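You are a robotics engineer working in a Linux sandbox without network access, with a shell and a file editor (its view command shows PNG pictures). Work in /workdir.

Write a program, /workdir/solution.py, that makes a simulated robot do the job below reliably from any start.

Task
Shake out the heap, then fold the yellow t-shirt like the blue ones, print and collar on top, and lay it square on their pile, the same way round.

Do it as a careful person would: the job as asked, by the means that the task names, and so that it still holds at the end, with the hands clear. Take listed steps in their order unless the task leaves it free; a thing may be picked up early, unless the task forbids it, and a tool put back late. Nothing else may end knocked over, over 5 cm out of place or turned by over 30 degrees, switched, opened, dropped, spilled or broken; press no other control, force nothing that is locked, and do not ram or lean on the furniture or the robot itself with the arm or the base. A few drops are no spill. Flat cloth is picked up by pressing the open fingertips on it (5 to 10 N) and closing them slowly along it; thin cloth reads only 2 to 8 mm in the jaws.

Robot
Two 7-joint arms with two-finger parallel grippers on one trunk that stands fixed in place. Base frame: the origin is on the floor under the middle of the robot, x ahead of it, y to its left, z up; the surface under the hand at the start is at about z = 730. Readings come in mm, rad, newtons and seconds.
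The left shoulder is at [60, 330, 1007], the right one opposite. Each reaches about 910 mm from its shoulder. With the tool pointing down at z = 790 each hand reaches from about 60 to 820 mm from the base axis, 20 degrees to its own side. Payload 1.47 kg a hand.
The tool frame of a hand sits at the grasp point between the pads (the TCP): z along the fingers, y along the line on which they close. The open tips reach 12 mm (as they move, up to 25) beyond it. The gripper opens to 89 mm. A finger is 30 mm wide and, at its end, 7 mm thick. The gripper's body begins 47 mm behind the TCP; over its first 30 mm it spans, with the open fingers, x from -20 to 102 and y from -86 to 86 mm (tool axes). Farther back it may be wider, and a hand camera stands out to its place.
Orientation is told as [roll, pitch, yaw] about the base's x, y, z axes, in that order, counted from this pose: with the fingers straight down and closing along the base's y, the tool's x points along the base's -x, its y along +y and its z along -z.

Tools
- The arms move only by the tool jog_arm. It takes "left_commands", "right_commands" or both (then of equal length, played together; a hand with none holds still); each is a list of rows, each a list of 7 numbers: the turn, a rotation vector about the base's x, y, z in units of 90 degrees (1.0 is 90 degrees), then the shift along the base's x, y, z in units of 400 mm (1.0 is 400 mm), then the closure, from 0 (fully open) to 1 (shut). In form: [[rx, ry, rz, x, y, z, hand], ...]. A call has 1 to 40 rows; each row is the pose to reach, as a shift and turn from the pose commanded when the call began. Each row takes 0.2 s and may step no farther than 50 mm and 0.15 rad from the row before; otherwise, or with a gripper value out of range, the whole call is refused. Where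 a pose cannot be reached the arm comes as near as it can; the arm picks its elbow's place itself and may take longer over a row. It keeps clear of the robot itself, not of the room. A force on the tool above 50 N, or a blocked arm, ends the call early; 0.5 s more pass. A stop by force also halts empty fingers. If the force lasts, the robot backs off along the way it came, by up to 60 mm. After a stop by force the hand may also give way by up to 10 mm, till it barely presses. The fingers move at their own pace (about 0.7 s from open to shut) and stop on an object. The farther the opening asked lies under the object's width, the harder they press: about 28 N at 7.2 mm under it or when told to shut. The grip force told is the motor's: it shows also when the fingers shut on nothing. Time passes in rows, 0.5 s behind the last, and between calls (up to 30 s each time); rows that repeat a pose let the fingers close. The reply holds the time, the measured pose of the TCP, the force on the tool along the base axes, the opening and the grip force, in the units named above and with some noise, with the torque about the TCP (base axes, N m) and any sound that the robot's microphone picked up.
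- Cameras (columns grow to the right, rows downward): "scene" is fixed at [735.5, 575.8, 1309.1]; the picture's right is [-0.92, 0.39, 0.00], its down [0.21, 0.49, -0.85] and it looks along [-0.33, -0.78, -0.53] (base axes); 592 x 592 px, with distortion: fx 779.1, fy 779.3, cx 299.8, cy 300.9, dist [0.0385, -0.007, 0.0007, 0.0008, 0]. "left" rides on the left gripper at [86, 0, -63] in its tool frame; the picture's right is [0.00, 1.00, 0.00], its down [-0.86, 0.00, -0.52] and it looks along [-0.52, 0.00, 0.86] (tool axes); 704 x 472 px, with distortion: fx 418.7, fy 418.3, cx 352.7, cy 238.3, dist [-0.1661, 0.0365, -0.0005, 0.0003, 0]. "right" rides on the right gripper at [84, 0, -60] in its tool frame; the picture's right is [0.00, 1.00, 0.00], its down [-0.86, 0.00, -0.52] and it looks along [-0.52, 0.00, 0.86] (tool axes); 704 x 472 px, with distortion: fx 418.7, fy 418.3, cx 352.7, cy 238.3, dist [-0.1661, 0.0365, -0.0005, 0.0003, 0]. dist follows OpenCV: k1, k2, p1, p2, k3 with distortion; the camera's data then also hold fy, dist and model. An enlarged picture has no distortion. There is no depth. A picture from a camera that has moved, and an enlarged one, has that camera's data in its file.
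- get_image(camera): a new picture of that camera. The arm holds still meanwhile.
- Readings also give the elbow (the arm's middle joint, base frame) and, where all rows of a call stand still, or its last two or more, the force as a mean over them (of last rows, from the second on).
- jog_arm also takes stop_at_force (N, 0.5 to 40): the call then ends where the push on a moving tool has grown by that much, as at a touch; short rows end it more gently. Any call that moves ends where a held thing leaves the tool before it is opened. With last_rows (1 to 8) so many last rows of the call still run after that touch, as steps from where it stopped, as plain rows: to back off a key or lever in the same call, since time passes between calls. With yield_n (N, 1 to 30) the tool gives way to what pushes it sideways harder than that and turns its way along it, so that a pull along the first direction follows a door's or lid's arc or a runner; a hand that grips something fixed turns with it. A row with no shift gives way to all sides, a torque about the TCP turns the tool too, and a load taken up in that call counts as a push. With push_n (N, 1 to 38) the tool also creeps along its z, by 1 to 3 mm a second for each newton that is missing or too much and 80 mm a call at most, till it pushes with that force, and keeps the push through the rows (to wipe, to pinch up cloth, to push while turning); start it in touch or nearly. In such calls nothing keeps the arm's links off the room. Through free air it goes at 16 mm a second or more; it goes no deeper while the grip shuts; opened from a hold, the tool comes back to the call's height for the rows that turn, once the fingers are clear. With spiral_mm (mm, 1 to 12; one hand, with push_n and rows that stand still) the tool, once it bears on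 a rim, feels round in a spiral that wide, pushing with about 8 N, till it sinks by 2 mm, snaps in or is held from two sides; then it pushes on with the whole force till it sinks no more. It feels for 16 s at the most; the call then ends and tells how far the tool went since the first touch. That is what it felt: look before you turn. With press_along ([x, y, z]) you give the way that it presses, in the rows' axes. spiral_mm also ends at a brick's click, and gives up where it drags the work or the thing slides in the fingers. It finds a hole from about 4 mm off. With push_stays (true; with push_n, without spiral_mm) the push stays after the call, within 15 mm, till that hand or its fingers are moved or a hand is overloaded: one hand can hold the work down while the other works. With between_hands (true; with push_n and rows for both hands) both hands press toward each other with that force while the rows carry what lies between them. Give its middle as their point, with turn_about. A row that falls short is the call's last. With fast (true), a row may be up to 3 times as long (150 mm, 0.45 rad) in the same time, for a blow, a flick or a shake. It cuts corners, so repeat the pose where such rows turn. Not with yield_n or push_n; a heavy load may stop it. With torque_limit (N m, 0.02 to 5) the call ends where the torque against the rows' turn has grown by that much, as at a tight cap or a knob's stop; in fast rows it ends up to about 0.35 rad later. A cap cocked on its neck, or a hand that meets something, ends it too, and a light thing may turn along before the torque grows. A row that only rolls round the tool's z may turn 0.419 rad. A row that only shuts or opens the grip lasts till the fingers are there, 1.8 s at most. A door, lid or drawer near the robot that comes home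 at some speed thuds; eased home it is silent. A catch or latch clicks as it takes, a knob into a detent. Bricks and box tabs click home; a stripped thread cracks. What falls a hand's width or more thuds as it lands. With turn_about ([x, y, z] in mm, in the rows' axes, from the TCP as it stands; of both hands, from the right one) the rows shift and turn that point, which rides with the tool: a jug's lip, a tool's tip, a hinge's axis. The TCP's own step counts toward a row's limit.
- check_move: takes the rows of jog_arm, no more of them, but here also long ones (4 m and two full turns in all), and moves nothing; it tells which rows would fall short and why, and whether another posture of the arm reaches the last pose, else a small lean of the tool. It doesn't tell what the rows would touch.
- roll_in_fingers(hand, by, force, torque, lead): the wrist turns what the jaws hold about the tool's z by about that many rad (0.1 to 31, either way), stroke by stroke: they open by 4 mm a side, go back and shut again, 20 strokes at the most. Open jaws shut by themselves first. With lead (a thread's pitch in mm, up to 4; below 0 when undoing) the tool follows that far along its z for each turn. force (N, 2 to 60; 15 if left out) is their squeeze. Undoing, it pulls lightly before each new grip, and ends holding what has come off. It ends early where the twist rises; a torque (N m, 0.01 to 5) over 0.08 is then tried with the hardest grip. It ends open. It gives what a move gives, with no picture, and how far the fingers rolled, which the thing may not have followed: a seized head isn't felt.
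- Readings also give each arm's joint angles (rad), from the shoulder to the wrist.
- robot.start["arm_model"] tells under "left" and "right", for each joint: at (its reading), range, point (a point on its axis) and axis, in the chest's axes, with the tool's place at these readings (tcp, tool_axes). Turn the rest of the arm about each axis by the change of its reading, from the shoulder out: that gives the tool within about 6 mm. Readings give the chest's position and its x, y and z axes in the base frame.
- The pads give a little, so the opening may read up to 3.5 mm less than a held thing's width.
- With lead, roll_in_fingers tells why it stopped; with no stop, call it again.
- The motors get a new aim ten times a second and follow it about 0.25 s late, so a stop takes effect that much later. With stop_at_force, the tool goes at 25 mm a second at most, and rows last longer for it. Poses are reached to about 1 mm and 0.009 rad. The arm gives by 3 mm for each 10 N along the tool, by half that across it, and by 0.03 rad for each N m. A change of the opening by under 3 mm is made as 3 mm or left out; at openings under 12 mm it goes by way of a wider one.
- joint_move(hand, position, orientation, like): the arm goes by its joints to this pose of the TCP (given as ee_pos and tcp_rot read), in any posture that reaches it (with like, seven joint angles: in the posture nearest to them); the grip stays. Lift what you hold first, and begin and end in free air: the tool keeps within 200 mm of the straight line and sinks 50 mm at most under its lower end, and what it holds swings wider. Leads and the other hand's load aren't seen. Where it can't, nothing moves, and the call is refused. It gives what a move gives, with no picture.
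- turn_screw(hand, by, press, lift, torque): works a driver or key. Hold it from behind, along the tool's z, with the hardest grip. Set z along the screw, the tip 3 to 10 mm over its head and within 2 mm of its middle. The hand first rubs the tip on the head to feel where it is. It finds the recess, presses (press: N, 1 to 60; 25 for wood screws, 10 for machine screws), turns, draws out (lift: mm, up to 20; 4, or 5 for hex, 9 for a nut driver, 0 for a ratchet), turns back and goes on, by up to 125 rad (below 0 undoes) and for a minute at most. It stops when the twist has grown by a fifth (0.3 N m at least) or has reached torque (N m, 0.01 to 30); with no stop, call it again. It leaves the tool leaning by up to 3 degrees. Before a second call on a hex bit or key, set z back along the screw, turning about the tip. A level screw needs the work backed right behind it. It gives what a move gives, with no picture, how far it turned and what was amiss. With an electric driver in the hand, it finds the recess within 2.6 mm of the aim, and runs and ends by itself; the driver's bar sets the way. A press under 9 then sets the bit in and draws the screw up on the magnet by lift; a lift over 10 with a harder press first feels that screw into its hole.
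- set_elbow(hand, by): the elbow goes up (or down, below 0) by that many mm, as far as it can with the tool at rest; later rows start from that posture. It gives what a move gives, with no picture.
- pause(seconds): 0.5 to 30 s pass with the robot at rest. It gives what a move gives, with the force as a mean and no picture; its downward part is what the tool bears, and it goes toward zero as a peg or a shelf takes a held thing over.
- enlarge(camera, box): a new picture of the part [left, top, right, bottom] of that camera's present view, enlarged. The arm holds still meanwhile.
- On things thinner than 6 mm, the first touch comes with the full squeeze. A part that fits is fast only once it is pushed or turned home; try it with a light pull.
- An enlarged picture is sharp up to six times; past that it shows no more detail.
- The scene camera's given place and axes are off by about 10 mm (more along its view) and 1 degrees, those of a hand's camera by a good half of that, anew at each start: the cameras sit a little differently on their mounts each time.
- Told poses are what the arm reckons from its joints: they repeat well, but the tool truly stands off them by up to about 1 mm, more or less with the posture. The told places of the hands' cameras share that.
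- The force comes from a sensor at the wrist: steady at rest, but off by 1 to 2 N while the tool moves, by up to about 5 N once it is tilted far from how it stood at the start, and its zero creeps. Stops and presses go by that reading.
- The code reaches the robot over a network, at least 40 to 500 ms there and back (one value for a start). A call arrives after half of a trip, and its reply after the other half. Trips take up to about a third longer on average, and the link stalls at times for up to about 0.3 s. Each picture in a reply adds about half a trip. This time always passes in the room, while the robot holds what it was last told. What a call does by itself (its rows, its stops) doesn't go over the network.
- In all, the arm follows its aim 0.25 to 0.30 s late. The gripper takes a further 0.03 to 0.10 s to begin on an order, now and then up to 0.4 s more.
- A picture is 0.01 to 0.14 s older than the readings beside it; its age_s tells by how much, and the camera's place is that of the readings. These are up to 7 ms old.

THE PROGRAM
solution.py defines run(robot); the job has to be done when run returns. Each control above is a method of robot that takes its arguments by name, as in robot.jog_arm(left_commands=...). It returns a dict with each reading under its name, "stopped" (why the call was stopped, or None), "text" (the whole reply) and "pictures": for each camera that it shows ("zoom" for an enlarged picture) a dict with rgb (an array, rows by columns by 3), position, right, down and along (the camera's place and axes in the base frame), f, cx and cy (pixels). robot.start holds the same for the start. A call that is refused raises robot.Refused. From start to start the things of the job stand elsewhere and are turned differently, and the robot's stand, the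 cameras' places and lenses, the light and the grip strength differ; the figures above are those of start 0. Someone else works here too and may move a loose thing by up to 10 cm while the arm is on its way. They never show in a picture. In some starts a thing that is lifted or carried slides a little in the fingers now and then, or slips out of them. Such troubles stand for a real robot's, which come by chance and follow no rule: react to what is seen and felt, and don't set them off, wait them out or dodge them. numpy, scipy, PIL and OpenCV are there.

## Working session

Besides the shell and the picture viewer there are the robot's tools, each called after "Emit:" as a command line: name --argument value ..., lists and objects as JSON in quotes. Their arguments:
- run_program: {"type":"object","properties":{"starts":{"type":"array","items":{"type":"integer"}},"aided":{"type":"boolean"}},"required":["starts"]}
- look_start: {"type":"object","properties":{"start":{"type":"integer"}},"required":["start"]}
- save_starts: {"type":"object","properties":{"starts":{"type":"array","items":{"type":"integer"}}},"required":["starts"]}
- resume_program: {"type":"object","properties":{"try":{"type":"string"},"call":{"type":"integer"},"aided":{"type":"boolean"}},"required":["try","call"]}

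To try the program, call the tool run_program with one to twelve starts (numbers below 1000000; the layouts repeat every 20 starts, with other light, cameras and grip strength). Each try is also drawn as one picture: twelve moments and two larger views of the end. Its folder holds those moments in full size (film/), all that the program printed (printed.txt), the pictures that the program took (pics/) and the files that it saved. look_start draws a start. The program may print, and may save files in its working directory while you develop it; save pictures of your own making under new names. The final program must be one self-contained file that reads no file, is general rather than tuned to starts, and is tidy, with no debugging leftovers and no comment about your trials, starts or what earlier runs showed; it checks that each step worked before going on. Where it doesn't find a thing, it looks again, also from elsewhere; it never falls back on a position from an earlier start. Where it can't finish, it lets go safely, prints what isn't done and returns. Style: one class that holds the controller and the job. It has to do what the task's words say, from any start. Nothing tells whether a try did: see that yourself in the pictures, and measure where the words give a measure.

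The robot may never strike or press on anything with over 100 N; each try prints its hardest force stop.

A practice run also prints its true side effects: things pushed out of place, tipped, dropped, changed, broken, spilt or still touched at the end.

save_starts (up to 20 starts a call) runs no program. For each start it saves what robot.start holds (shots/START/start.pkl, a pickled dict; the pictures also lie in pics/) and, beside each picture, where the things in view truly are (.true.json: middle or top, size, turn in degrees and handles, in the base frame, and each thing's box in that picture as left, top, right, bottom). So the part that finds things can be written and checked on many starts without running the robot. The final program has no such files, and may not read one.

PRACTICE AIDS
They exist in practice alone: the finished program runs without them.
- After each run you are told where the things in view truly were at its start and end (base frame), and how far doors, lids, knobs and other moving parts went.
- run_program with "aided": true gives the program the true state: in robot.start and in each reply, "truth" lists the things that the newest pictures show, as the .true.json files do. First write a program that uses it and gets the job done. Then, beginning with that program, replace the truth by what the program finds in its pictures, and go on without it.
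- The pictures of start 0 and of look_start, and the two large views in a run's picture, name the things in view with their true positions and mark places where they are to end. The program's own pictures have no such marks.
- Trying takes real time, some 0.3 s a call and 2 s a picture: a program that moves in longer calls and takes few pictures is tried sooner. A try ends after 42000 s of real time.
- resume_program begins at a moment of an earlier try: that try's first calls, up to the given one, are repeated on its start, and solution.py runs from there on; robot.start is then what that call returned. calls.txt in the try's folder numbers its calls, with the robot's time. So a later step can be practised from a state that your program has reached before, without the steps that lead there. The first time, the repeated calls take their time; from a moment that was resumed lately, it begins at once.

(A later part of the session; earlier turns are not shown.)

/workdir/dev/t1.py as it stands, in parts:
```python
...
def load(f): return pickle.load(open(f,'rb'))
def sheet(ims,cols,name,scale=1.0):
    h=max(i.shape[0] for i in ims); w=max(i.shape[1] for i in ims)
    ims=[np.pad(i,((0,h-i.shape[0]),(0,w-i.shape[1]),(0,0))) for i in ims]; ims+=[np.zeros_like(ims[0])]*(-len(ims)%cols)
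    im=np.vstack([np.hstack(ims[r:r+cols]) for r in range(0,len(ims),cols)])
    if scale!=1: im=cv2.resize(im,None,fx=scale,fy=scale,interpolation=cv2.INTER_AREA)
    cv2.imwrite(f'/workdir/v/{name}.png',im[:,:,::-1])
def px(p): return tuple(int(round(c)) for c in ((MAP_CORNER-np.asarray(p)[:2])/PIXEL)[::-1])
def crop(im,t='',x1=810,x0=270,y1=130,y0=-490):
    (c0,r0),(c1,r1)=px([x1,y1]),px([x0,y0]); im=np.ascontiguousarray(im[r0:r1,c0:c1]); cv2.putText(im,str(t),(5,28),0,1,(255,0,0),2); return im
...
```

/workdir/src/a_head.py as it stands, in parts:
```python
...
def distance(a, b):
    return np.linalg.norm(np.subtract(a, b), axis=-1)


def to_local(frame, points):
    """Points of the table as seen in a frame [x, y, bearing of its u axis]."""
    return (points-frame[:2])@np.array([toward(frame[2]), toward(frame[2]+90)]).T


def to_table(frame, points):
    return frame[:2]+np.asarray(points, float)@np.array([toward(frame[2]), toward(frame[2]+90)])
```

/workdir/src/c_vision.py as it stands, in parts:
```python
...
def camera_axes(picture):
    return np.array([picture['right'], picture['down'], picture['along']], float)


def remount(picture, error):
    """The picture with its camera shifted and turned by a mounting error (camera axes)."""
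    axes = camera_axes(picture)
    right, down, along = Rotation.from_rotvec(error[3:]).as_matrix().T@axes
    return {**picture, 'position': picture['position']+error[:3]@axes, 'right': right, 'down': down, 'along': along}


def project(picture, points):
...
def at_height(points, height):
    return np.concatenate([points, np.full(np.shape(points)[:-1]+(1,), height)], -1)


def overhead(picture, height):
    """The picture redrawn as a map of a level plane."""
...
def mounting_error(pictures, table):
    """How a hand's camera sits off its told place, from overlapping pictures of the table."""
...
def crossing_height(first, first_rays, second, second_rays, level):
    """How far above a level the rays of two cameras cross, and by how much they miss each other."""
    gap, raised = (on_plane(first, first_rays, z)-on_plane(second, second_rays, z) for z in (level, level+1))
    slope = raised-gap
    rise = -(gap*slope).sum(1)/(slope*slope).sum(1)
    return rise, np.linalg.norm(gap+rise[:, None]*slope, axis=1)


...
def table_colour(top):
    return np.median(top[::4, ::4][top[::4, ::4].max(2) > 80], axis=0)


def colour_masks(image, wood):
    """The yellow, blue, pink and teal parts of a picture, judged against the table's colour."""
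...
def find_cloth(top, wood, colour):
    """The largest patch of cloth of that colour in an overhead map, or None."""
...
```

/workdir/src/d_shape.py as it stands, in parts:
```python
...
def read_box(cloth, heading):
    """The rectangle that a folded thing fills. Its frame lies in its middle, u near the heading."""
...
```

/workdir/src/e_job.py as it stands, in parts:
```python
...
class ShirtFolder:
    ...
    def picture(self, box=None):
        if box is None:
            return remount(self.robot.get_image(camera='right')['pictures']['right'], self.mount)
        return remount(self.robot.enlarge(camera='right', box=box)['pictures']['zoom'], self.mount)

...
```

```bash
cd /workdir; cat src/f_exp.py src/y_dbg.py src/z_run.py; cat dev/mock.py dev/t1.py
```

```text
    def carry(self, cloth, heading, pile, style):
        packet = read_box(cloth, heading)
        self.log('packet', packet)
        length = packet.size[0]
        out = packet.frame[2]
        edge = to_table(packet.frame, [length/2, 0])
        turn = wrap(pile.frame[2]+180-out)
        if style == 'scoop' and toward(out)[0] > 0:
            style = 'narrow'
        outward = bearing(edge-SHOULDER['right'][:2])
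        heading, turn = min(((wrap(out+s), turn+t) for s in (90, -90) for t in (0, 360, -360)),
                            key=lambda c: max(abs(c[0]-outward), abs(c[0]+c[1]+50), abs(c[0]+c[1]+25)))
        goal = to_table(pile.frame, [length/2, 0])
        back = toward(pile.frame[2])
        self.log('carry', style, heading, turn)
        if style == 'scoop':
            lean, opening = 50., 60.
            lower = (opening/2+7)*np.sin(np.radians(lean))
            grip = np.r_[edge+toward(out)*(8-opening/2*np.cos(np.radians(lean))), self.TABLE+lower, heading, -lean*toward(out)]
            inside = shifted(grip, -32*toward(out))
            shut = shifted(inside, opening/2*np.cos(np.radians(lean))*toward(out)*0.5, -lower+14)
            self.move({'right': [opened(shifted(grip, rise=120), opening), shifted(grip, rise=20), shifted(grip, rise=20)]}, 120)
            self.move({'right': [grip, grip, inside, inside, opened((inside+shut)/2, 36), opened(shut, 14), opened(shut, 0)]}, 16)
            if not self.holds('right'):
                self.put_down()
                self.log('scoop missed')
                return self.carry(self.look_at_work(16), out, pile, 'wide')
            end = np.r_[goal-12*back, pile.height+16, heading+turn, -lean*back]
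            release = [end, end, opened(shifted(end, rise=8), 36), shifted(end, 50*back, 12), shifted(end, 70*back, 70)]
            grip = shut
        else:
            opening, inset = {'narrow': (40, 10), 'wide': (60, 20)}[style]
            grip = pose_at(edge-inset*toward(out), self.TABLE-(opening > 50)*2, heading)
            if not self.pinch({'right': grip}, opening):
                return False
            end = pose_at(goal-5*back, pile.height+14, heading+turn)
            release = self.letting_go(end, 45)+[shifted(end, rise=80)]
        raised = pose_at(grip[:2]-toward(out)*0.7*length, self.TABLE+0.85*length, heading)
        clear = pose_at(raised, pile.height+length+45, heading)
        over = pose_at(goal-back*(length+30), pile.height+length+25, heading+turn)
        if not self.move({'right': [raised, clear, shifted(over, rise=20), over, over]}, [45, 45, 75, 45, 45]):
            return False
        self.snap('scene', 'carry')
        return self.move({'right': [shifted(over, 35*back, -25)]+release}, 35)

    def turn_over(self, cloth, heading):
        packet = read_box(cloth, heading)
        self.log('packet', packet)
        length, out = packet.size[0], packet.frame[2]
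        holds = [(to_table(packet.frame, [length/2-10, v]), out) for v in (75, -75)]
        poses = pinch_pair(*holds, self.TABLE)
        if not (poses and self.pinch(poses)):
            return False
        way = -toward(out)
        return self.move({hand: [shifted(p, way*130, 200), shifted(p, way*60, 270), shifted(p, -way*70, 260), shifted(p, -way*70, 255), shifted(p, -way*35, 228)]
                          + self.letting_go(shifted(p, way*190, 18)) for hand, p in poses.items()}, 45)

    def work(self, shake_first, style):
        self.get_ready()
        pile = self.find_pile()
        self.log('pile', pile)
        for attempt in range(2):
            flat = self.lay_flat(shake_first and not attempt)
            if not flat:
                return
            cloth, shirt = flat
            cloth = self.fold_sides(cloth, shirt, 186)
            if cloth:
                self.log('strip', read_box(cloth, shirt.frame[2]))
                cloth = self.fold_in_half(cloth, shirt, 229)
            if cloth:
                break
            self.put_down()
            self.MOST_SPREADS = 3
        else:
            return
        heading = shirt.frame[2]
        if style == 'two':
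            if not self.turn_over(cloth, heading):
                return self.put_down()
            cloth = self.look_at_work(16)
            packet = read_box(cloth, heading+180)
            self.log('turned', packet)
            pile.frame[2] += 0
            done = self.carry_plain(cloth, heading+180, pile)
        else:
            done = self.carry(cloth, heading, pile, style)
        if not done:
            self.put_down()
        cloth = self.look('yellow', pile.height+15, [view_from(*pile.frame[:2]+[-20, 0], 1250)])
        self.log('placed', cloth and read_box(cloth, pile.frame[2]))

    def carry_plain(self, cloth, heading, pile):
        packet = read_box(cloth, heading)
        length, out = packet.size[0], packet.frame[2]
        edge = to_table(packet.frame, [length/2, 0])
        turn = wrap(pile.frame[2]-out)
        outward = bearing(edge-SHOULDER['right'][:2])
        heading, turn = min(((wrap(out+s), turn+t) for s in (90, -90) for t in (0, 360, -360)),
                            key=lambda c: max(abs(c[0]-outward), abs(c[0]+c[1]+50), abs(c[0]+c[1]+25)))
        goal = to_table(pile.frame, [length/2, 0])
        back = toward(pile.frame[2])
        grip = pose_at(edge-12*toward(out), self.TABLE, heading)
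        if not self.pinch({'right': grip}, 44):
            return False
        end = pose_at(goal-12*back, pile.height+3, heading+turn)
        raised = pose_at(grip[:2]-toward(out)*0.7*length, self.TABLE+0.85*length, heading)
        clear = pose_at(raised, pile.height+length+30, heading)
        over = pose_at(goal-back*(length+30), pile.height+length, heading+turn)
        if not self.move({'right': [raised, clear, shifted(over, rise=30), over, over]}, [45, 45, 75, 45, 45]):
            return False
        self.snap('scene', 'carry')
        return self.move({'right': [shifted(over, 35*back, -25)]+self.letting_go(end, 44)}, 35)


import time, pickle, sys
np.set_printoptions(precision=1, suppress=True, linewidth=200)
CENTRES = {(521,-155):0,(538,-153):1,(515,-162):2,(516,-151):3,(523,-148):4,(509,-159):5,(528,-148):6,(515,-151):7,(516,-171):8,(515,-178):9,(542,-161):10,(533,-172):12,(533,-150):13,(532,-181):14,(518,-173):15,(531,-174):16,(531,-156):17,(513,-153):18,(539,-154):19}
def log(*a):
    with open('log.txt', 'a') as f: print(*a, file=f)
def layout(robot):
    t = [t for t in robot.start.get('truth') or [] if 'yellow' in t['name']]
    return CENTRES[min(CENTRES, key=lambda c: np.hypot(c[0]-t[0]['centre'][0], c[1]-t[0]['centre'][1]))] if t else 0
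class Spy:
    def __init__(s, robot):
        s.r = robot; s.start = robot.start; s.Refused = robot.Refused; s.t0 = time.time(); s.n = 0; s.calls = 0; s.job = None
    def __getattr__(s, name):
        def call(**kw):
            f = sys._getframe(1); names = []
            while f: names.append(f.f_code.co_name); f = f.f_back
            names = [n for n in names if n not in ('send', 'move', 'picture', 'look', 'call', 'snap') and not n.startswith('<')]
            r = getattr(s.r, name)(**kw); s.calls += 1
            if name in ('get_image', 'enlarge'):
                c = 'zoom' if name == 'enlarge' else kw['camera']
                tag = names[1] if names[0] == 'look_at_work' else names[0]
                pickle.dump({**r['pictures'][c], 'truth': r.get('truth'), 'mount': s.job.mount, 'wood': s.job.wood, 'held': s.job.last_held}, open(f'p_{s.n:03d}_{c}_{tag}.pkl', 'wb'))
                if c != 'right': log(f'   pic {s.n} {c} {tag} call {s.calls}', *[f"open {t.get('lies_open')}" for t in r.get('truth') or [] if 'yellow' in t['name']])
                s.n += 1
            else:
                extra = [l for l in r['text'].split('\n') if not l.startswith(('time_s', 'left_', 'right_', 'chest', 'left joints', 'right joints'))]
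                hs = [h for h in SIDE if h+'_commands' in kw or kw.get('hand') == h]
                n = len(kw.get(hs[0]+'_commands', [])) if hs else 0
                log(f"[{r['time_s']:.1f} real {time.time()-s.t0:.0f}] jog {names[0]} n={n}", *[f"{h[0].upper()} {np.array(r[h+'_ee_pos'])} w{r[h+'_gripper_width']} F{r[h+'_force']} q{np.round(r[h+'_joint angles'],1)}" for h in hs], *extra)
            return r
        return call

class Trial(ShirtFolder):
    log = staticmethod(log)
    def snap(self, c, name): self.robot.get_image(camera=c)
    def closing(self, opening): return [0] if self.quick else [opening/2, 0]
    def hem_holds(self, cloth, a, b):
        if self.hem == 0: return hold_at(cloth, a, 16), hold_at(cloth, b, 16)
        if self.hem == 1: return hold_at(cloth, a, 8), hold_at(cloth, b, 8)
        e = unit(b-a); n = np.array([-e[1], e[0]]); n *= np.sign(n@(cloth.points.mean(0)-a))
        return (a+12*e+8*n, bearing(-e)), (b-12*e+8*n, bearing(e))
    def hem_release(self, pose, whole_hem):
        if not (whole_hem and self.hem == 2): return super().hem_release(pose, whole_hem)
        out = np.array([np.sign(pose[0]-540), 0]); low = shifted(pose, rise=-3)
        return [low, low, opened(low, 22), shifted(low, 42*out), shifted(low, 45*out, 60)]
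    def spread(self, poses, whole_hem, front_away=None):
        log('SPREAD', whole_hem, front_away, poses)
        return super().spread(poses, whole_hem, front_away)
    def front_faces_away(self, middle):
        r = super().front_faces_away(middle); log('FRONT', r); return r

def run(robot):
    k = layout(robot)
    spy = Spy(robot); job = spy.job = Trial(spy)
    shake_first, job.quick, job.hem, style = {
        0: (1, 1, 0, 'narrow'), 2: (0, 0, 1, 'scoop'), 15: (1, 0, 2, 'two'), 17: (0, 1, 2, 'wide'), 8: (1, 1, 1, 'two'), 12: (0, 0, 0, 'scoop'),
        1: (1, 0, 1, 'narrow'), 3: (0, 1, 0, 'two'), 4: (1, 1, 2, 'scoop'), 5: (0, 0, 2, 'narrow'), 6: (1, 0, 0, 'wide'), 9: (0, 1, 1, 'scoop')}.get(k, (1, 0, 0, 'narrow'))
    job.hem_pinch = (32, 26, 34)[job.hem]
    job.MOST_SPREADS = 8
    log('LAYOUT', k, shake_first, job.quick, job.hem, style)
    job.work(shake_first, style)
import sys; sys.path.insert(0,'/workdir/dev')
import numpy as np, pickle, glob, os
from scipy.spatial.transform import Rotation as Rot
from kin import Arm, R0
class Refused(Exception): pass
def segdist(a,b,c,d):
    t=np.linspace(0,1,12)[:,None]
    return np.linalg.norm((a+t*(b-a))[:,None]-(c+t*(d-c))[None],axis=2).min()
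class Mock:
    Refused=Refused
    def __init__(s,start,pics,truth=None):
        s.start=pickle.load(open(f'/workdir/shots/{start}/start.pkl','rb'))
        s.A={h:Arm(s.start['arm_model'][h]) for h in ('left','right')}
        s.q={h:s.A[h].at.copy() for h in s.A}; s.g={h:0. for h in s.A}
        s.cmd={h:s.A[h].fk(s.q[h]) for h in s.A}
        s.t=0; s.pics=pics; s.n=0; s.truth=truth; s.calls=0; s.last=None
    def say(s,t):
        s.said=getattr(s,'said',[])
        if s.calls not in s.said and len(s.said)<8: s.said.append(s.calls); print(t[:120])
    def reply(s,text='',stopped=None,**kw):
        s.calls+=1; s.t+=0.3
        r={'time_s':s.t,'text':text,'stopped':stopped,'pictures':{},'truth':s.truth}
        for h in s.A:
            p,R=s.A[h].fk(s.q[h])
            r.update({h+'_ee_pos':p.tolist(),h+'_tcp_rot':Rot.from_matrix(R@R0).as_euler('xyz').tolist(),h+'_force':[0,0,0],h+'_gripper_width':max(5,89*(1-s.g[h])),h+'_finger_force':28*(s.g[h]>.99),h+'_joint angles':s.q[h].tolist()})
        r.update(kw); return r
    def solve(s,h,p,R):
        A=s.A[h]; q=s.q[h].copy()
        for it in range(25):
            a,B,pts,axs=A.fk(q,True)
            e=np.r_[p-a,300*Rot.from_matrix(R@B.T).as_rotvec()]
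            if np.linalg.norm(e)<0.3 and it>0: break
            J=np.vstack([np.cross(axs,a-pts).T,300*axs.T])
            Jp=J.T@np.linalg.inv(J@J.T+25*np.eye(6))
            dq=Jp@e
            if it==0: dq+=(np.eye(7)-Jp@J)@(np.array([0,0,-q[2],0,0,0,0])*0.1)
            q=np.clip(q+dq*min(1,0.3/max(abs(dq).max(),1e-9)),A.rng[:,0],A.rng[:,1]); q[3]=max(q[3],0.45)
        if np.linalg.norm(e)>4: return np.linalg.norm(e)
        s.q[h]=q; return np.linalg.norm(e)
    def links(s,h):
        p,R,pts,_=s.A[h].fk(s.q[h],True)
        return [(pts[0],pts[3],55,'upper'),(pts[3],pts[4],48,'fore'),(pts[4],pts[6],48,'wrist'),(pts[6]-R[:,2]*30,p-R[:,2]*60,45,'hand'),(p-R[:,2]*55+R[:,1]*50,p-R[:,2]*55-R[:,1]*50,22,'knuckles'),(p-R[:,2]*62+R[:,0]*86,p-R[:,2]*120+R[:,0]*30,18,'cam'),(p,p-R[:,2]*50,18,'fingers')]
    def jog_arm(s,left_commands=None,right_commands=None,fast=False,**kw):
        C={h:np.array(c,float) for h,c in (('left',left_commands),('right',right_commands)) if c is not None}
        n=len(next(iter(C.values()))); assert all(len(c)==n for c in C.values()) and 1<=n<=40
        assert not (fast and ('push_n' in kw or 'yield_n' in kw))
        base=dict(s.cmd); text=''
        for i in range(n):
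            for h,c in C.items():
                prev=c[i-1] if i else np.zeros(7)
                d=np.linalg.norm(c[i,3:6]-prev[3:6])*400; a=(Rot.from_rotvec(c[i,:3]*np.pi/2)*Rot.from_rotvec(prev[:3]*np.pi/2).inv()).magnitude()
                if d>50*(3 if fast else 1) or a>.15*(3 if fast else 1) or not 0<=c[i,6]<=1: raise Refused(f'row {i} {h} {d} {a} {c[i,6]}')
                p=base[h][0]+c[i,3:6]*400; R=Rot.from_rotvec(c[i,:3]*np.pi/2).as_matrix()@base[h][1]
                q0=s.q[h]; e=s.solve(h,p,R); s.cmd[h]=(p,R); s.g[h]=c[i,6]
                if e>4: s.say(f'MOCK call {s.calls} row {i} {h} short by {e:.0f} at {p.round()} q {s.q[h].round(1)}')
                low=min(min(a[2],b[2])-r for a,b,r,nm in s.links(h) if nm!='fingers')
                if low<733: s.say(f'MOCK call {s.calls} row {i} {h} body low {low:.0f}')
            gap=min((segdist(a,b,c,d)-r-t,n1,n2) for a,b,r,n1 in s.links('left') for c,d,t,n2 in s.links('right'))
            if gap[0]<15: s.say(f'MOCK call {s.calls} row {i} arms near {gap}')
            s.t+=0.2
            if 'stop_at_force' in kw:
                if any(s.cmd[h][0][2]<754 and c[-1,5]<0 for h,c in C.items()) or (len(C)==2 and i>=3):
                    s.t+=.5; return s.reply(stopped='force')
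        s.t+=.5
        return s.reply(text)
    def joint_move(s,hand,position,orientation,like=None):
        R=Rot.from_euler('xyz',orientation).as_matrix()@R0
        s.q[hand],e=s.A[hand].ik(np.array(position),R,np.array(like if like is not None else s.q[hand]),w=0.3)
        assert e<3,e
        s.cmd[hand]=s.A[hand].fk(s.q[hand]); s.t+=3.5
        return s.reply()
    def pause(s,seconds): s.t+=seconds; return s.reply()
    def get_image(s,camera):
        if camera!='right': return s.reply(pictures={camera:s.start['pictures'][camera]})
        p=pickle.load(open(s.pics[min(s.n,len(s.pics)-1)],'rb')); s.n+=1; s.last=p
        s.truth=p.get('truth')
        return s.reply(pictures={camera:p})
    def enlarge(s,camera,box):
        assert box[2]>box[0] and box[3]>box[1]
        return s.reply(pictures={'zoom':s.last})
def go(start,pics):
    os.makedirs('/tmp/mock',exist_ok=True); os.chdir('/tmp/mock'); open('log.txt','w')
    ns={}; exec(compile(open('/workdir/solution.py').read(),'solution.py','exec'),ns)
    m=Mock(start,pics); ns['run'](m); print('mock ended',round(m.t,1),'s',m.calls,'calls')
import sys,glob,pickle,time
exec(open('/workdir/src/a_head.py').read()); exec(open('/workdir/src/c_vision.py').read())
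np.set_printoptions(precision=1, suppress=True, linewidth=200)
def load(f): return pickle.load(open(f,'rb'))
def sheet(ims,cols,name,scale=1.0):
    h=max(i.shape[0] for i in ims); w=max(i.shape[1] for i in ims)
    ims=[np.pad(i,((0,h-i.shape[0]),(0,w-i.shape[1]),(0,0))) for i in ims]; ims+=[np.zeros_like(ims[0])]*(-len(ims)%cols)
    im=np.vstack([np.hstack(ims[r:r+cols]) for r in range(0,len(ims),cols)])
    if scale!=1: im=cv2.resize(im,None,fx=scale,fy=scale,interpolation=cv2.INTER_AREA)
    cv2.imwrite(f'/workdir/v/{name}.png',im[:,:,::-1])
def px(p): return tuple(int(round(c)) for c in ((MAP_CORNER-np.asarray(p)[:2])/PIXEL)[::-1])
def crop(im,t='',x1=810,x0=270,y1=130,y0=-490):
    (c0,r0),(c1,r1)=px([x1,y1]),px([x0,y0]); im=np.ascontiguousarray(im[r0:r1,c0:c1]); cv2.putText(im,str(t),(5,28),0,1,(255,0,0),2); return im
def old(s,nm):
    p=load(glob.glob(f'/workdir/runs/005_start{s}/p_*_{nm}.pkl')[0]); z=load(glob.glob(f'/workdir/runs/005_start{s}/z_*_{nm}.pkl')[0])
    wood=table_colour(overhead(remount(p,p['mount']),735))
    return find_cloth(overhead(remount(z,z['mount']),735),wood,'yellow')
def draw(c):
    im=c.top.copy(); cs=find_corners(c); st=find_stitching(c)
    for p,s in zip(c.edge,st): cv2.circle(im,px(p),2 if s else 0,(255,0,0) if s else (0,0,0),-1)
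    for k in cs: cv2.circle(im,px(k.tip),7,(0,0,255),2)
    for L,a,b in find_hems(c,cs,st): cv2.line(im,px(a.tip),px(b.tip),(0,255,0),2); cv2.putText(im,f'{L:.0f}',px((a.tip+b.tip)/2),0,.8,(0,90,0),2)
    return im
if __name__=='__main__':
    ims=[]
    for s in (0,1,2,3,4,5,6,8,9,14,15,17):
        for nm in ('a3','a4','a5'):
            if (s in (6,9,14,8) and nm=='a5') or (s,nm)==(8,'a4'): continue
            t=time.process_time(); c=old(s,nm); ims.append(crop(draw(c),f'{s} {nm} {c.area/1480:.0f}'))
    print(time.process_time()-t)
    sheet(ims,7,'a',0.55)
```

```bash
cd /workdir; ls runs; ls runs/005_start0 runs/004_start0 runs/006_start0 2>/dev/null | head -120; python3 - <<'E'
import pickle,glob
for f in sorted(glob.glob('/workdir/runs/005_start0/p_*'))[:6]:
    p=pickle.load(open(f,'rb')); print(f,p['position'],p.get('mount'))
p=pickle.load(open(sorted(glob.glob('/workdir/runs/005_start0/p_*'))[1],'rb')); print(p['truth'])
E
```

```text
002_start0
003_start0
003_start1
003_start2
003_start3
004_start0
004_start1
004_start12
004_start15
004_start17
004_start18
004_start2
004_start3
004_start4
004_start6
004_start7
004_start9
005_start0
005_start1
005_start14
005_start15
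005_start17
005_start2
005_start3
005_start4
005_start5
005_start6
005_start8
005_start9
006_start0
006_start1
006_start2
006_start3
006_start4
006_start5
runs/004_start0:
calls.txt
film
film.png
log.txt
p_00_v0.pkl
p_01_v1.pkl
p_02_v2.pkl
p_03_v3.pkl
p_04_v4.pkl
p_05_v5.pkl
pics
printed.txt
solution.py

runs/005_start0:
calls.txt
film
film.png
log.txt
p_00_v0.pkl
p_01_v1.pkl
p_02_v2.pkl
p_03_v3.pkl
p_04_heap.pkl
p_05_hang.pkl
p_06_a1.pkl
p_07_hang.pkl
p_08_a2.pkl
p_09_hang.pkl
p_10_a3.pkl
p_11_hang.pkl
p_12_a4.pkl
p_13_hang.pkl
p_14_a5.pkl
pics
printed.txt
solution.py
z_04_heap.pkl
z_06_a1.pkl
z_08_a2.pkl
z_10_a3.pkl
z_12_a4.pkl
z_14_a5.pkl

runs/006_start0:
calls.txt
film
film.png
log.txt
p_00_before.pkl
p_01_pulled.pkl
p_02_back.pkl
pics
printed.txt
solution.py
/workdir/runs/005_start0/p_00_v0.pkl [ 518.8 -171.3 1229.5] [0. 0. 0. 0. 0. 0.]
/workdir/runs/005_start0/p_01_v1.pkl [ 499.3 -430.7 1399.6] [0. 0. 0. 0. 0. 0.]
/workdir/runs/005_start0/p_02_v2.pkl [ 499.2 -701.4 1230.2] [0. 0. 0. 0. 0. 0.]
/workdir/runs/005_start0/p_03_v3.pkl [ 498.6 -620.6 1150.1] [0. 0. 0. 0. 0. 0.]
/workdir/runs/005_start0/p_04_heap.pkl [ 478.8 -201.2 1450.3] [ 8.56329322e-01 -2.90216945e+00 -8.36562514e+00 -7.41857677e-03
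  3.51199644e-03 -5.57223307e-03]
/workdir/runs/005_start0/p_05_hang.pkl [ 481.1  540.2 1052. ] [ 8.56329322e-01 -2.90216945e+00 -8.36562514e+00 -7.41857677e-03
  3.51199644e-03 -5.57223307e-03]
[{'name': 'yellow t-shirt', 'centre': [521.0, -155.0, 758.0], 'corners': [[431.0, -221.0, 741.0], [568.0, -272.0, 737.0], [596.0, -89.0, 768.0], [514.0, -35.0, 742.0]], 'top_z': 803.0, 'own_corners': [[490.0, -97.0, 732.0], [448.0, -178.0, 732.0], [449.0, -219.0, 731.0], [549.0, -66.0, 731.0]], 'lies_open': 0.21, 'neck': [575.0, -241.0, 732.0]}]
```

```bash
cd /workdir; cat > dev/t4.py <<'E'
exec(open('/workdir/dev/t1.py').read().split("if __name__")[0]); exec(open('/workdir/src/d_shape.py').read())
ims=[]
for s in (0,1,2,3,4,5,6,8,9,14,15,17):
    d=f'/workdir/runs/005_start{s}/'
    P=[load(d+f'p_0{i}_v{i}.pkl') for i in range(4)]
    t=time.process_time(); m=mounting_error(P,730.); dt=time.process_time()-t
    old_m=load(d+'p_04_heap.pkl')['mount']
    tr=[t for p in P for t in p['truth'] if 'blue' in t['name'] or 'pile' in t['name']]
    # pile
    H=780.
    seen=[]
    for i in (3,2):
        p=remount(P[i],m); top=overhead(p,H); wood=table_colour(top); c=find_cloth(top,wood,'blue'); c.picture=p; seen.append(c)
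    rays=[(at_height(c.pink.mean(0),H)-c.picture['position'])[None]@camera_axes(c.picture).T for c in seen]
    rise,miss=crossing_height(seen[0].picture,rays[0],seen[1].picture,rays[1],H)
    c=find_cloth(overhead(seen[1].picture,782),wood,'blue')
    pile=max((read_box(c,h) for h in (0,90)),key=lambda b:b.size[0])
    if to_local(pile.frame,c.printed.mean(0))[0]<0: pile.frame[2]+=180
    print(s,f'{dt:.1f}s',m[:3],np.degrees(m[3:]).round(2).tolist(),'| old',old_m[:3],np.degrees(old_m[3:]).round(2).tolist())
    print('    h',H+rise,miss,len(c.pink),'pile',pile.frame,pile.size,round(pile.fill,2),round(pile.sticking_out,1),'print u',to_local(pile.frame,c.printed.mean(0)))
    print('    ',{k:v for k,v in tr[-1].items() if k not in('box',)} if tr else None)
    im=c.top.copy()
    for p in c.edge: cv2.circle(im,px(p),0,(255,0,0),-1)
    cv2.arrowedLine(im,px(pile.frame),px(to_table(pile.frame,[80,0])),(255,255,255),2)
    ims.append(crop(im,s,700,290,-540,-1020))
sheet(ims,4,'a',0.9)
E
python3 dev/t4.py
```

```text
0 1.7s [  0.1  -3.9 -10.2] [-0.5, 0.23, -0.4] | old [ 0.9 -2.9 -8.4] [-0.43, 0.2, -0.32]
    h [774.3] [0.3] 1226 pile [ 474.2 -712.4  195.5] [204.1 171.6] 0.99 8.3 print u [ 25.2 -14.3]
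     {'name': 'folded blue t-shirt', 'centre': [488.0, -699.0, 750.0], 'size': [189.0, 229.0, 21.0], 'yaw': -77.0, 'tilt': 0, 'foot_top_z': [738.0, 763.0]}
1 2.6s [ 1.7 -0.2  0.6] [0.67, 0.72, -0.02] | old [2.3 0.6 0.6] [0.73, 0.7, 0.05]
    h [775.9] [0.1] 1217 pile [ 517.5 -746.3  203.6] [206.2 175.7] 0.99 7.7 print u [ 24.4 -12.2]
     {'name': 'folded blue t-shirt', 'centre': [528.0, -741.0, 750.0], 'size': [189.0, 229.0, 21.0], 'yaw': -69.0, 'tilt': 0, 'foot_top_z': [738.0, 763.0]}
2 0.8s [ 0.2 -5.   3.6] [-0.94, 0.52, 0.37] | old [ 0.  -5.3  3.8] [-0.97, 0.53, 0.36]
    h [774.2] [0.] 1265 pile [ 502.9 -741.   177.2] [205.3 174.4] 0.99 7.6 print u [ 24.8 -14.1]
     {'name': 'folded blue t-shirt', 'centre': [515.0, -743.0, 750.0], 'size': [189.0, 229.0, 21.0], 'yaw': -95.0, 'tilt': 0, 'foot_top_z': [738.0, 763.0]}
3 2.6s [-1.1 -5.2 10.1] [-0.01, 0.35, 0.17] | old [-1.1 -5.  10. ] [-0.01, 0.35, 0.19]
    h [779.] [0.1] 1245 pile [ 482.7 -708.1  163.1] [207.1 174.9] 0.99 7.8 print u [ 25. -14.]
     {'name': 'folded blue t-shirt', 'centre': [495.0, -710.0, 750.0], 'size': [189.0, 229.0, 21.0], 'yaw': -110.0, 'tilt': 0, 'foot_top_z': [738.0, 763.0]}
4 1.2s [4.8 0.7 2.2] [-0.71, -0.49, 0.23] | old [5.  1.2 0.7] [-0.67, -0.49, 0.26]
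    h [776.9] [0.2] 1190 pile [ 520.7 -725.2  201.1] [203.6 173.2] 0.99 7.2 print u [ 23.8 -12.2]
     {'name': 'folded blue t-shirt', 'centre': [535.0, -717.0, 750.0], 'size': [189.0, 229.0, 21.0], 'yaw': -71.0, 'tilt': 0, 'foot_top_z': [738.0, 763.0]}
5 1.2s [ 3.1  3.  -3. ] [0.13, -0.14, -0.07] | old [ 2.6  2.8 -2.9] [0.11, -0.1, -0.11]
    h [778.3] [0.1] 1208 pile [ 473.9 -797.3  155.6] [204.3 177.1] 0.99 7.9 print u [ 23.6 -10.8]
     {'name': 'folded blue t-shirt', 'centre': [486.0, -798.0, 750.0], 'size': [189.0, 229.0, 21.0], 'yaw': -117.0, 'tilt': 0, 'foot_top_z': [738.0, 763.0]}
6 1.6s [ 2.3  2.3 -4.6] [0.25, -0.33, -0.06] | old [ 3.4  4.  -4.1] [0.39, -0.34, 0.11]
    h [776.2] [0.1] 1222 pile [ 508.5 -767.   176.6] [205.9 176.8] 0.99 7.9 print u [ 24.4 -12.5]
     {'name': 'folded blue t-shirt', 'centre': [521.0, -770.0, 750.0], 'size': [189.0, 229.0, 21.0], 'yaw': -96.0, 'tilt': 0, 'foot_top_z': [738.0, 763.0]}
8 0.7s [1.  3.8 9.2] [-0.47, 0.54, 0.26] | old [1.  3.7 9.3] [-0.48, 0.54, 0.24]
    h [776.8] [0.] 1230 pile [ 505.8 -775.5  210.5] [206.  175.8] 0.98 7.9 print u [ 25.5 -12.3]
     {'name': 'folded blue t-shirt', 'centre': [516.0, -773.0, 750.0], 'size': [189.0, 229.0, 21.0], 'yaw': -62.0, 'tilt': 0, 'foot_top_z': [738.0, 763.0]}
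9 3.9s [3.8 1.  4.4] [0.18, -0.34, -0.24] | old [ 2.2 -2.8  1.2] [-0.13, -0.39, -0.62]
    h [776.2] [0.5] 1196 pile [ 495.4 -848.5  183.5] [206.7 179.8] 0.99 7.7 print u [ 25.  -10.3]
     {'name': 'folded blue t-shirt', 'centre': [510.0, -848.0, 750.0], 'size': [189.0, 229.0, 21.0], 'yaw': -89.0, 'tilt': 0, 'foot_top_z': [738.0, 763.0]}
14 2.1s [-4.9 -3.6 -8.6] [-0.46, -0.21, 0.28] | old [-4.4 -2.5 -7.2] [-0.38, -0.22, 0.34]
    h [773.9] [0.1] 1162 pile [ 501.7 -813.6  195.3] [204.5 175.4] 0.99 7.8 print u [ 25.  -10.3]
     {'name': 'folded blue t-shirt', 'centre': [517.0, -805.0, 750.0], 'size': [189.0, 229.0, 21.0], 'yaw': -77.0, 'tilt': 0, 'foot_top_z': [738.0, 763.0]}
15 0.8s [-5.1 -2.1 -1.6] [0.22, -0.07, 0.08] | old [-5.3 -1.4 -1.6] [0.27, -0.02, 0.1]
    h [772.8] [0.4] 1233 pile [ 456.2 -751.1  166.6] [205.8 174.9] 0.99 8.1 print u [ 25.6 -12.7]
     {'name': 'folded blue t-shirt', 'centre': [468.0, -753.0, 750.0], 'size': [189.0, 229.0, 21.0], 'yaw': -106.0, 'tilt': 0, 'foot_top_z': [738.0, 763.0]}
17 1.2s [-3.7  0.9 -0.8] [0.44, -0.18, -0.53] | old [-1.9  4.3 -0.6] [0.7, -0.19, -0.24]
    h [773.9] [0.2] 1237 pile [ 520.8 -770.6  180. ] [205.3 176.2] 0.99 7.4 print u [ 24.  -12.1]
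     {'name': 'folded blue t-shirt', 'centre': [536.0, -772.0, 750.0], 'size': [189.0, 229.0, 21.0], 'yaw': -93.0, 'tilt': 0, 'foot_top_z': [738.0, 763.0]}
```

View /workdir/v/a.png

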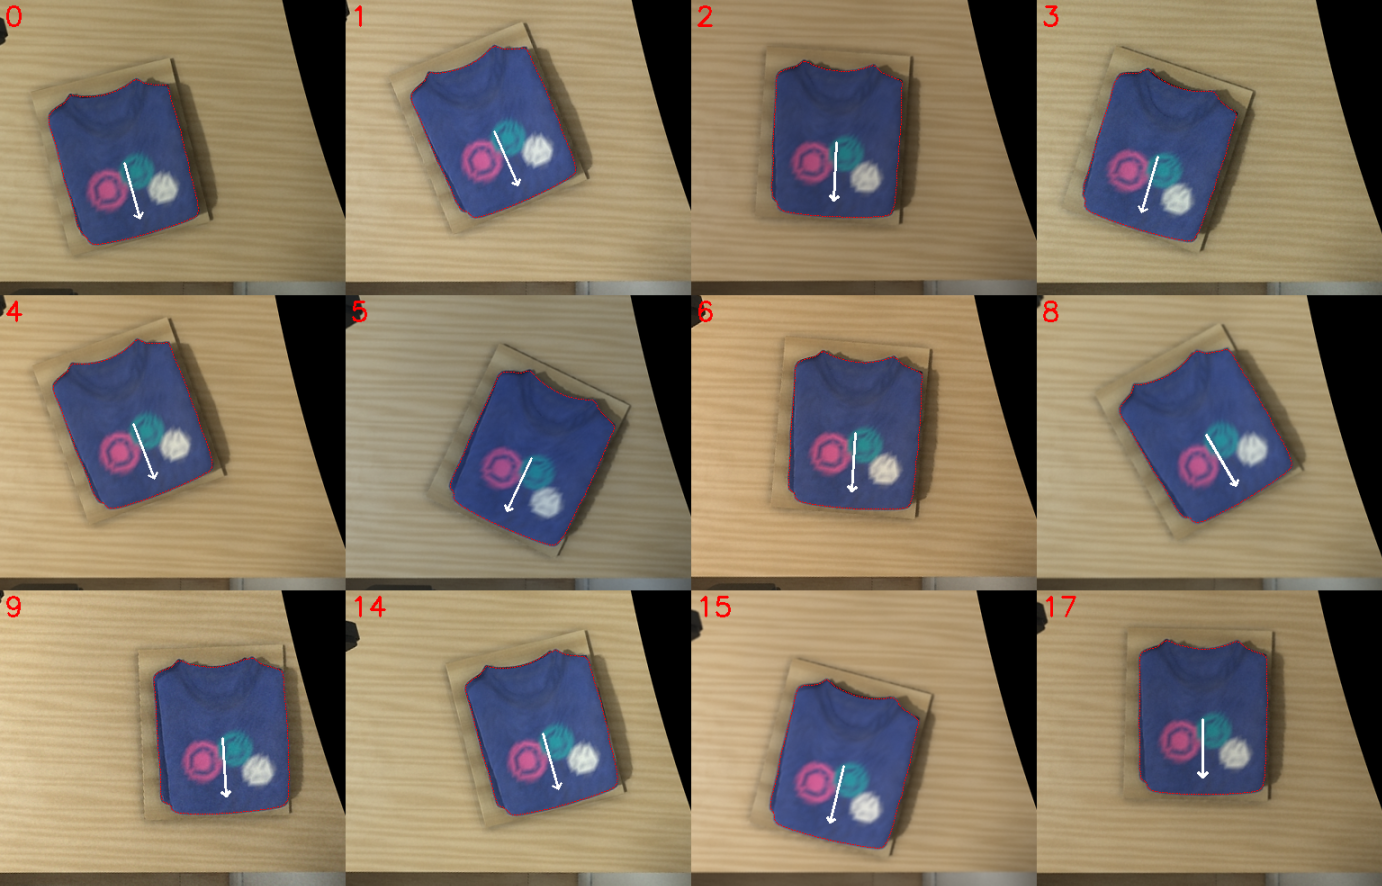

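```bash
cd /workdir; cat > dev/t5.py <<'E'
exec(open('/workdir/dev/t1.py').read().split("if __name__")[0]); exec(open('/workdir/src/d_shape.py').read())
ims=[]
for s in (2,17,3,8):
    d=f'/workdir/runs/005_start{s}/'
    P=[load(d+f'p_0{i}_v{i}.pkl') for i in range(4)]
    m=load(d+'p_04_heap.pkl')['mount']
    p=remount(P[2],m)
    print(s); [print('   ',t) for t in P[2]['truth'] if 'yellow' not in t['name']]
    im=cv2.resize(p['rgb'],None,fx=3,fy=3,interpolation=cv2.INTER_CUBIC)
    for t,col in zip([t for t in P[2]['truth'] if 'blue' in t['name']],((255,0,0),(0,255,0))):
        fr=np.r_[t['centre'][:2],t['yaw']]
        box=to_table(fr,np.array([[1,1],[1,-1],[-1,-1],[-1,1]])*np.array(t['size'][:2])/2)
        q=project(p,at_height(box,t['centre'][2]))
        cv2.polylines(im,[np.int32(q*3+1)],True,col,1); c=np.int32(q.mean(0)*3)
    ims.append(im[max(c[1]-380,0):c[1]+380,max(c[0]-380,0):c[0]+380])
sheet(ims,2,'a',1)
E
python3 dev/t5.py
```

```text
2
    {'name': 'folded blue t-shirt', 'centre': [505.0, -743.0, 772.0], 'size': [189.0, 229.0, 21.0], 'yaw': -93.0, 'tilt': 0, 'foot_top_z': [761.0, 782.0]}
    {'name': 'folded blue t-shirt', 'centre': [515.0, -743.0, 750.0], 'size': [189.0, 229.0, 21.0], 'yaw': -95.0, 'tilt': 0, 'foot_top_z': [738.0, 763.0]}
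    {'name': 'shirt board', 'centre': [511.0, -739.0, 735.0], 'size': [220.0, 260.0, 10.0], 'yaw': -94.0, 'tilt': 0, 'foot_top_z': [730.0, 740.0]}
17
    {'name': 'folded blue t-shirt', 'centre': [526.0, -775.0, 772.0], 'size': [189.0, 229.0, 21.0], 'yaw': -90.0, 'tilt': 0, 'foot_top_z': [761.0, 782.0]}
    {'name': 'folded blue t-shirt', 'centre': [536.0, -772.0, 750.0], 'size': [189.0, 229.0, 21.0], 'yaw': -93.0, 'tilt': 0, 'foot_top_z': [738.0, 763.0]}
    {'name': 'shirt board', 'centre': [531.0, -770.0, 735.0], 'size': [220.0, 260.0, 10.0], 'yaw': -92.0, 'tilt': 0, 'foot_top_z': [730.0, 740.0]}
3
    {'name': 'folded blue t-shirt', 'centre': [486.0, -712.0, 772.0], 'size': [189.0, 229.0, 21.0], 'yaw': -107.0, 'tilt': 0, 'foot_top_z': [761.0, 782.0]}
    {'name': 'folded blue t-shirt', 'centre': [495.0, -710.0, 750.0], 'size': [189.0, 229.0, 21.0], 'yaw': -110.0, 'tilt': 0, 'foot_top_z': [738.0, 763.0]}
    {'name': 'shirt board', 'centre': [492.0, -709.0, 735.0], 'size': [220.0, 260.0, 10.0], 'yaw': -109.0, 'tilt': 0, 'foot_top_z': [730.0, 740.0]}
8
    {'name': 'folded blue t-shirt', 'centre': [510.0, -778.0, 772.0], 'size': [189.0, 229.0, 21.0], 'yaw': -60.0, 'tilt': 0, 'foot_top_z': [761.0, 782.0]}
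    {'name': 'folded blue t-shirt', 'centre': [516.0, -773.0, 750.0], 'size': [189.0, 229.0, 21.0], 'yaw': -62.0, 'tilt': 0, 'foot_top_z': [738.0, 763.0]}
    {'name': 'shirt board', 'centre': [513.0, -771.0, 735.0], 'size': [220.0, 260.0, 10.0], 'yaw': -61.0, 'tilt': 0, 'foot_top_z': [730.0, 740.0]}
```

View /workdir/v/a.png

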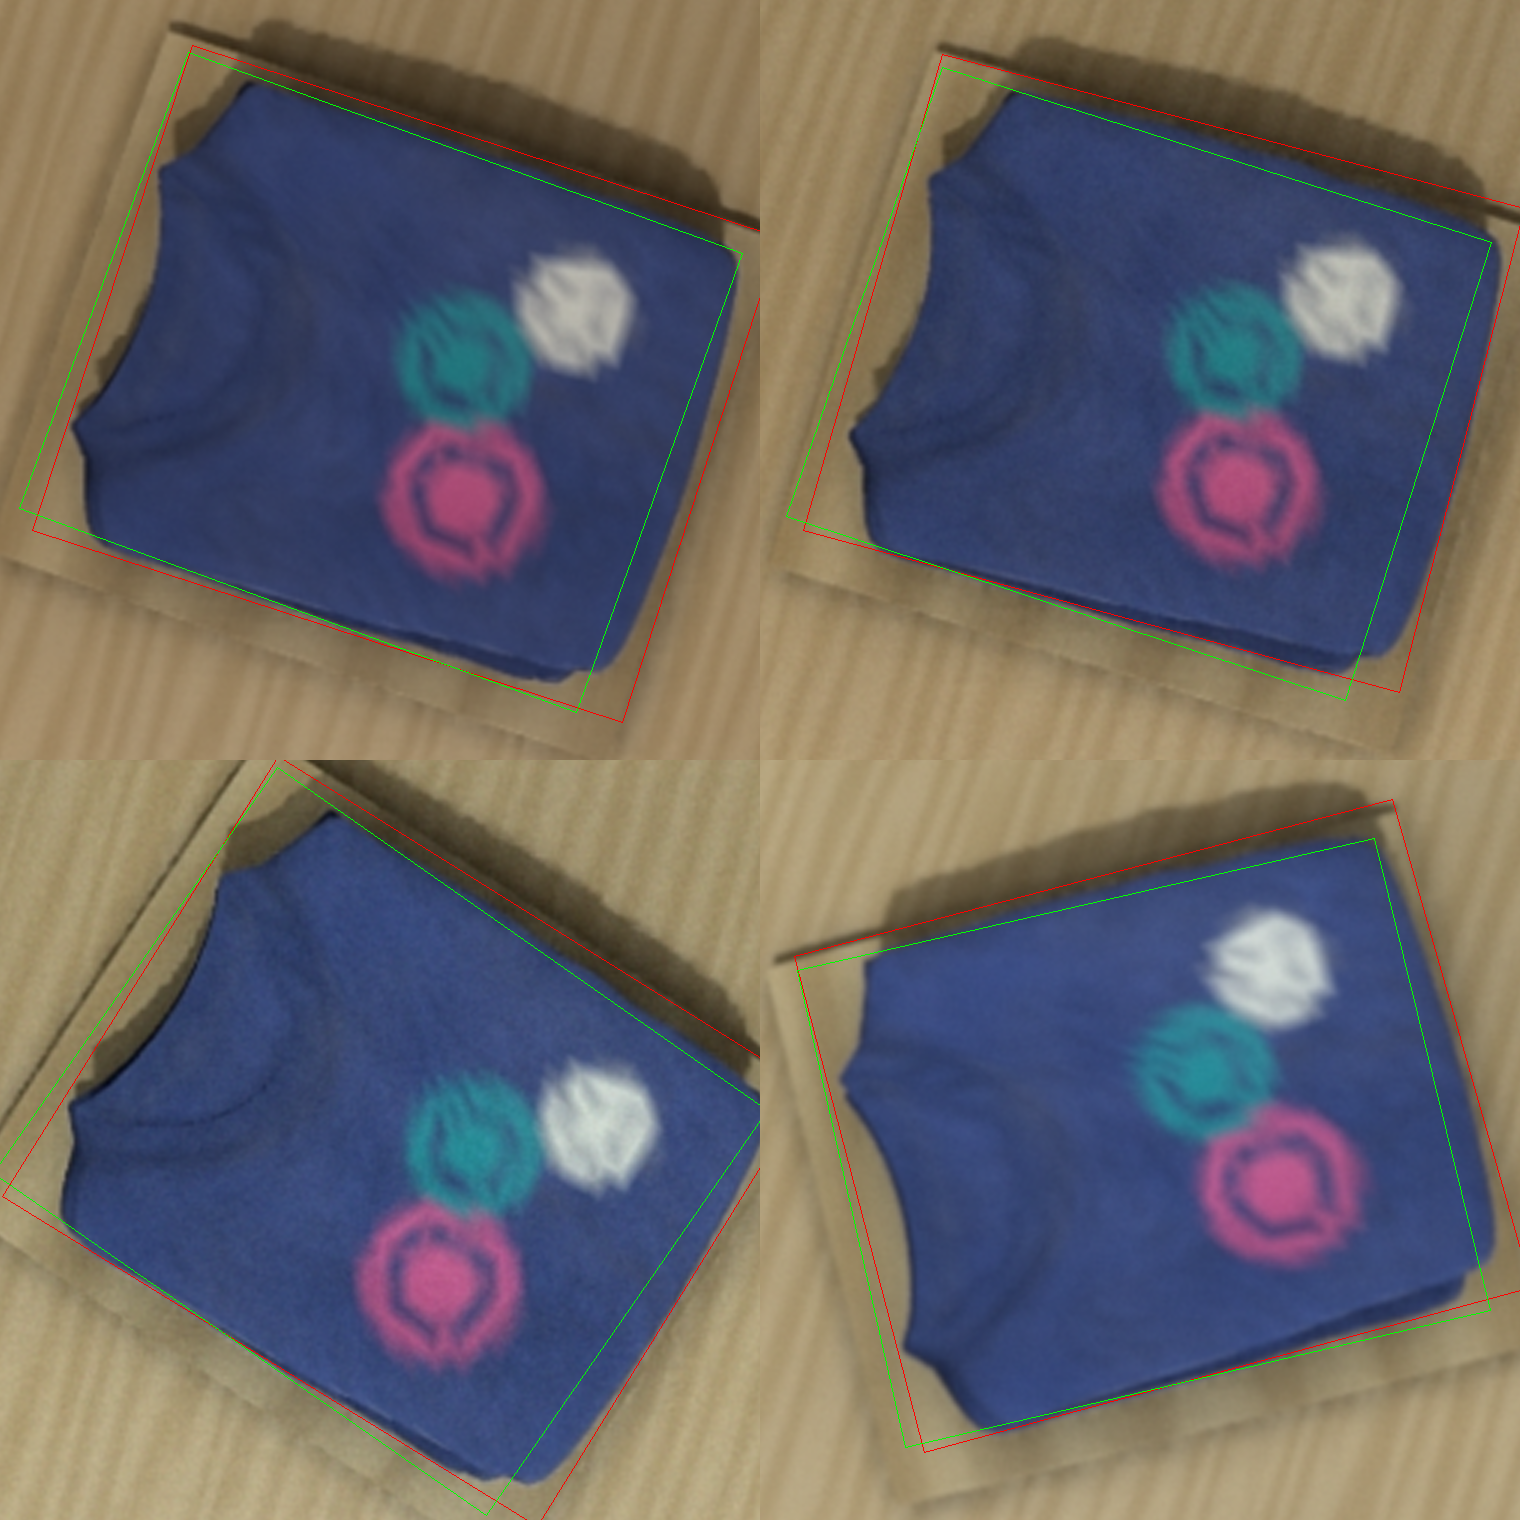

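```bash
cd /workdir; cat > dev/t6.py <<'E'
exec(open('/workdir/dev/t1.py').read().split("if __name__")[0]); exec(open('/workdir/src/d_shape.py').read())
ims=[]
for s in (0,1,2,3,4,5,6,8,9,14,15,17):
    fs=sorted(glob.glob(f'/workdir/runs/005_start{s}/p_*hang.pkl'))
    for f in fs[-2:]:
        p=load(f)
        if p['rgb'].shape[0]!=592: continue
        masks = colour_masks(p['rgb'], table_colour(overhead(p, 730.)))
        among = cv2.morphologyEx(masks.yellow.astype(np.uint8), cv2.MORPH_CLOSE, np.ones((61, 61), np.uint8))
        spots = np.argwhere((masks.pink | masks.teal) & (among > 0))[:, ::-1]
        c=project(p,[420,-170,950]); n=(distance(spots,c)<120).sum()
        im=p['rgb'].copy(); cv2.circle(im,tuple(np.int32(c).tolist()),120,(255,0,0),1)
        for q in spots: im[q[1],q[0]]=(255,255,255)
        cv2.putText(im,f'{s} {n}',(5,40),0,1.4,(255,0,0),3); ims.append(im)
sheet(ims,6,'a',0.5)
E
python3 dev/t6.py
```

```text
(no output)
```

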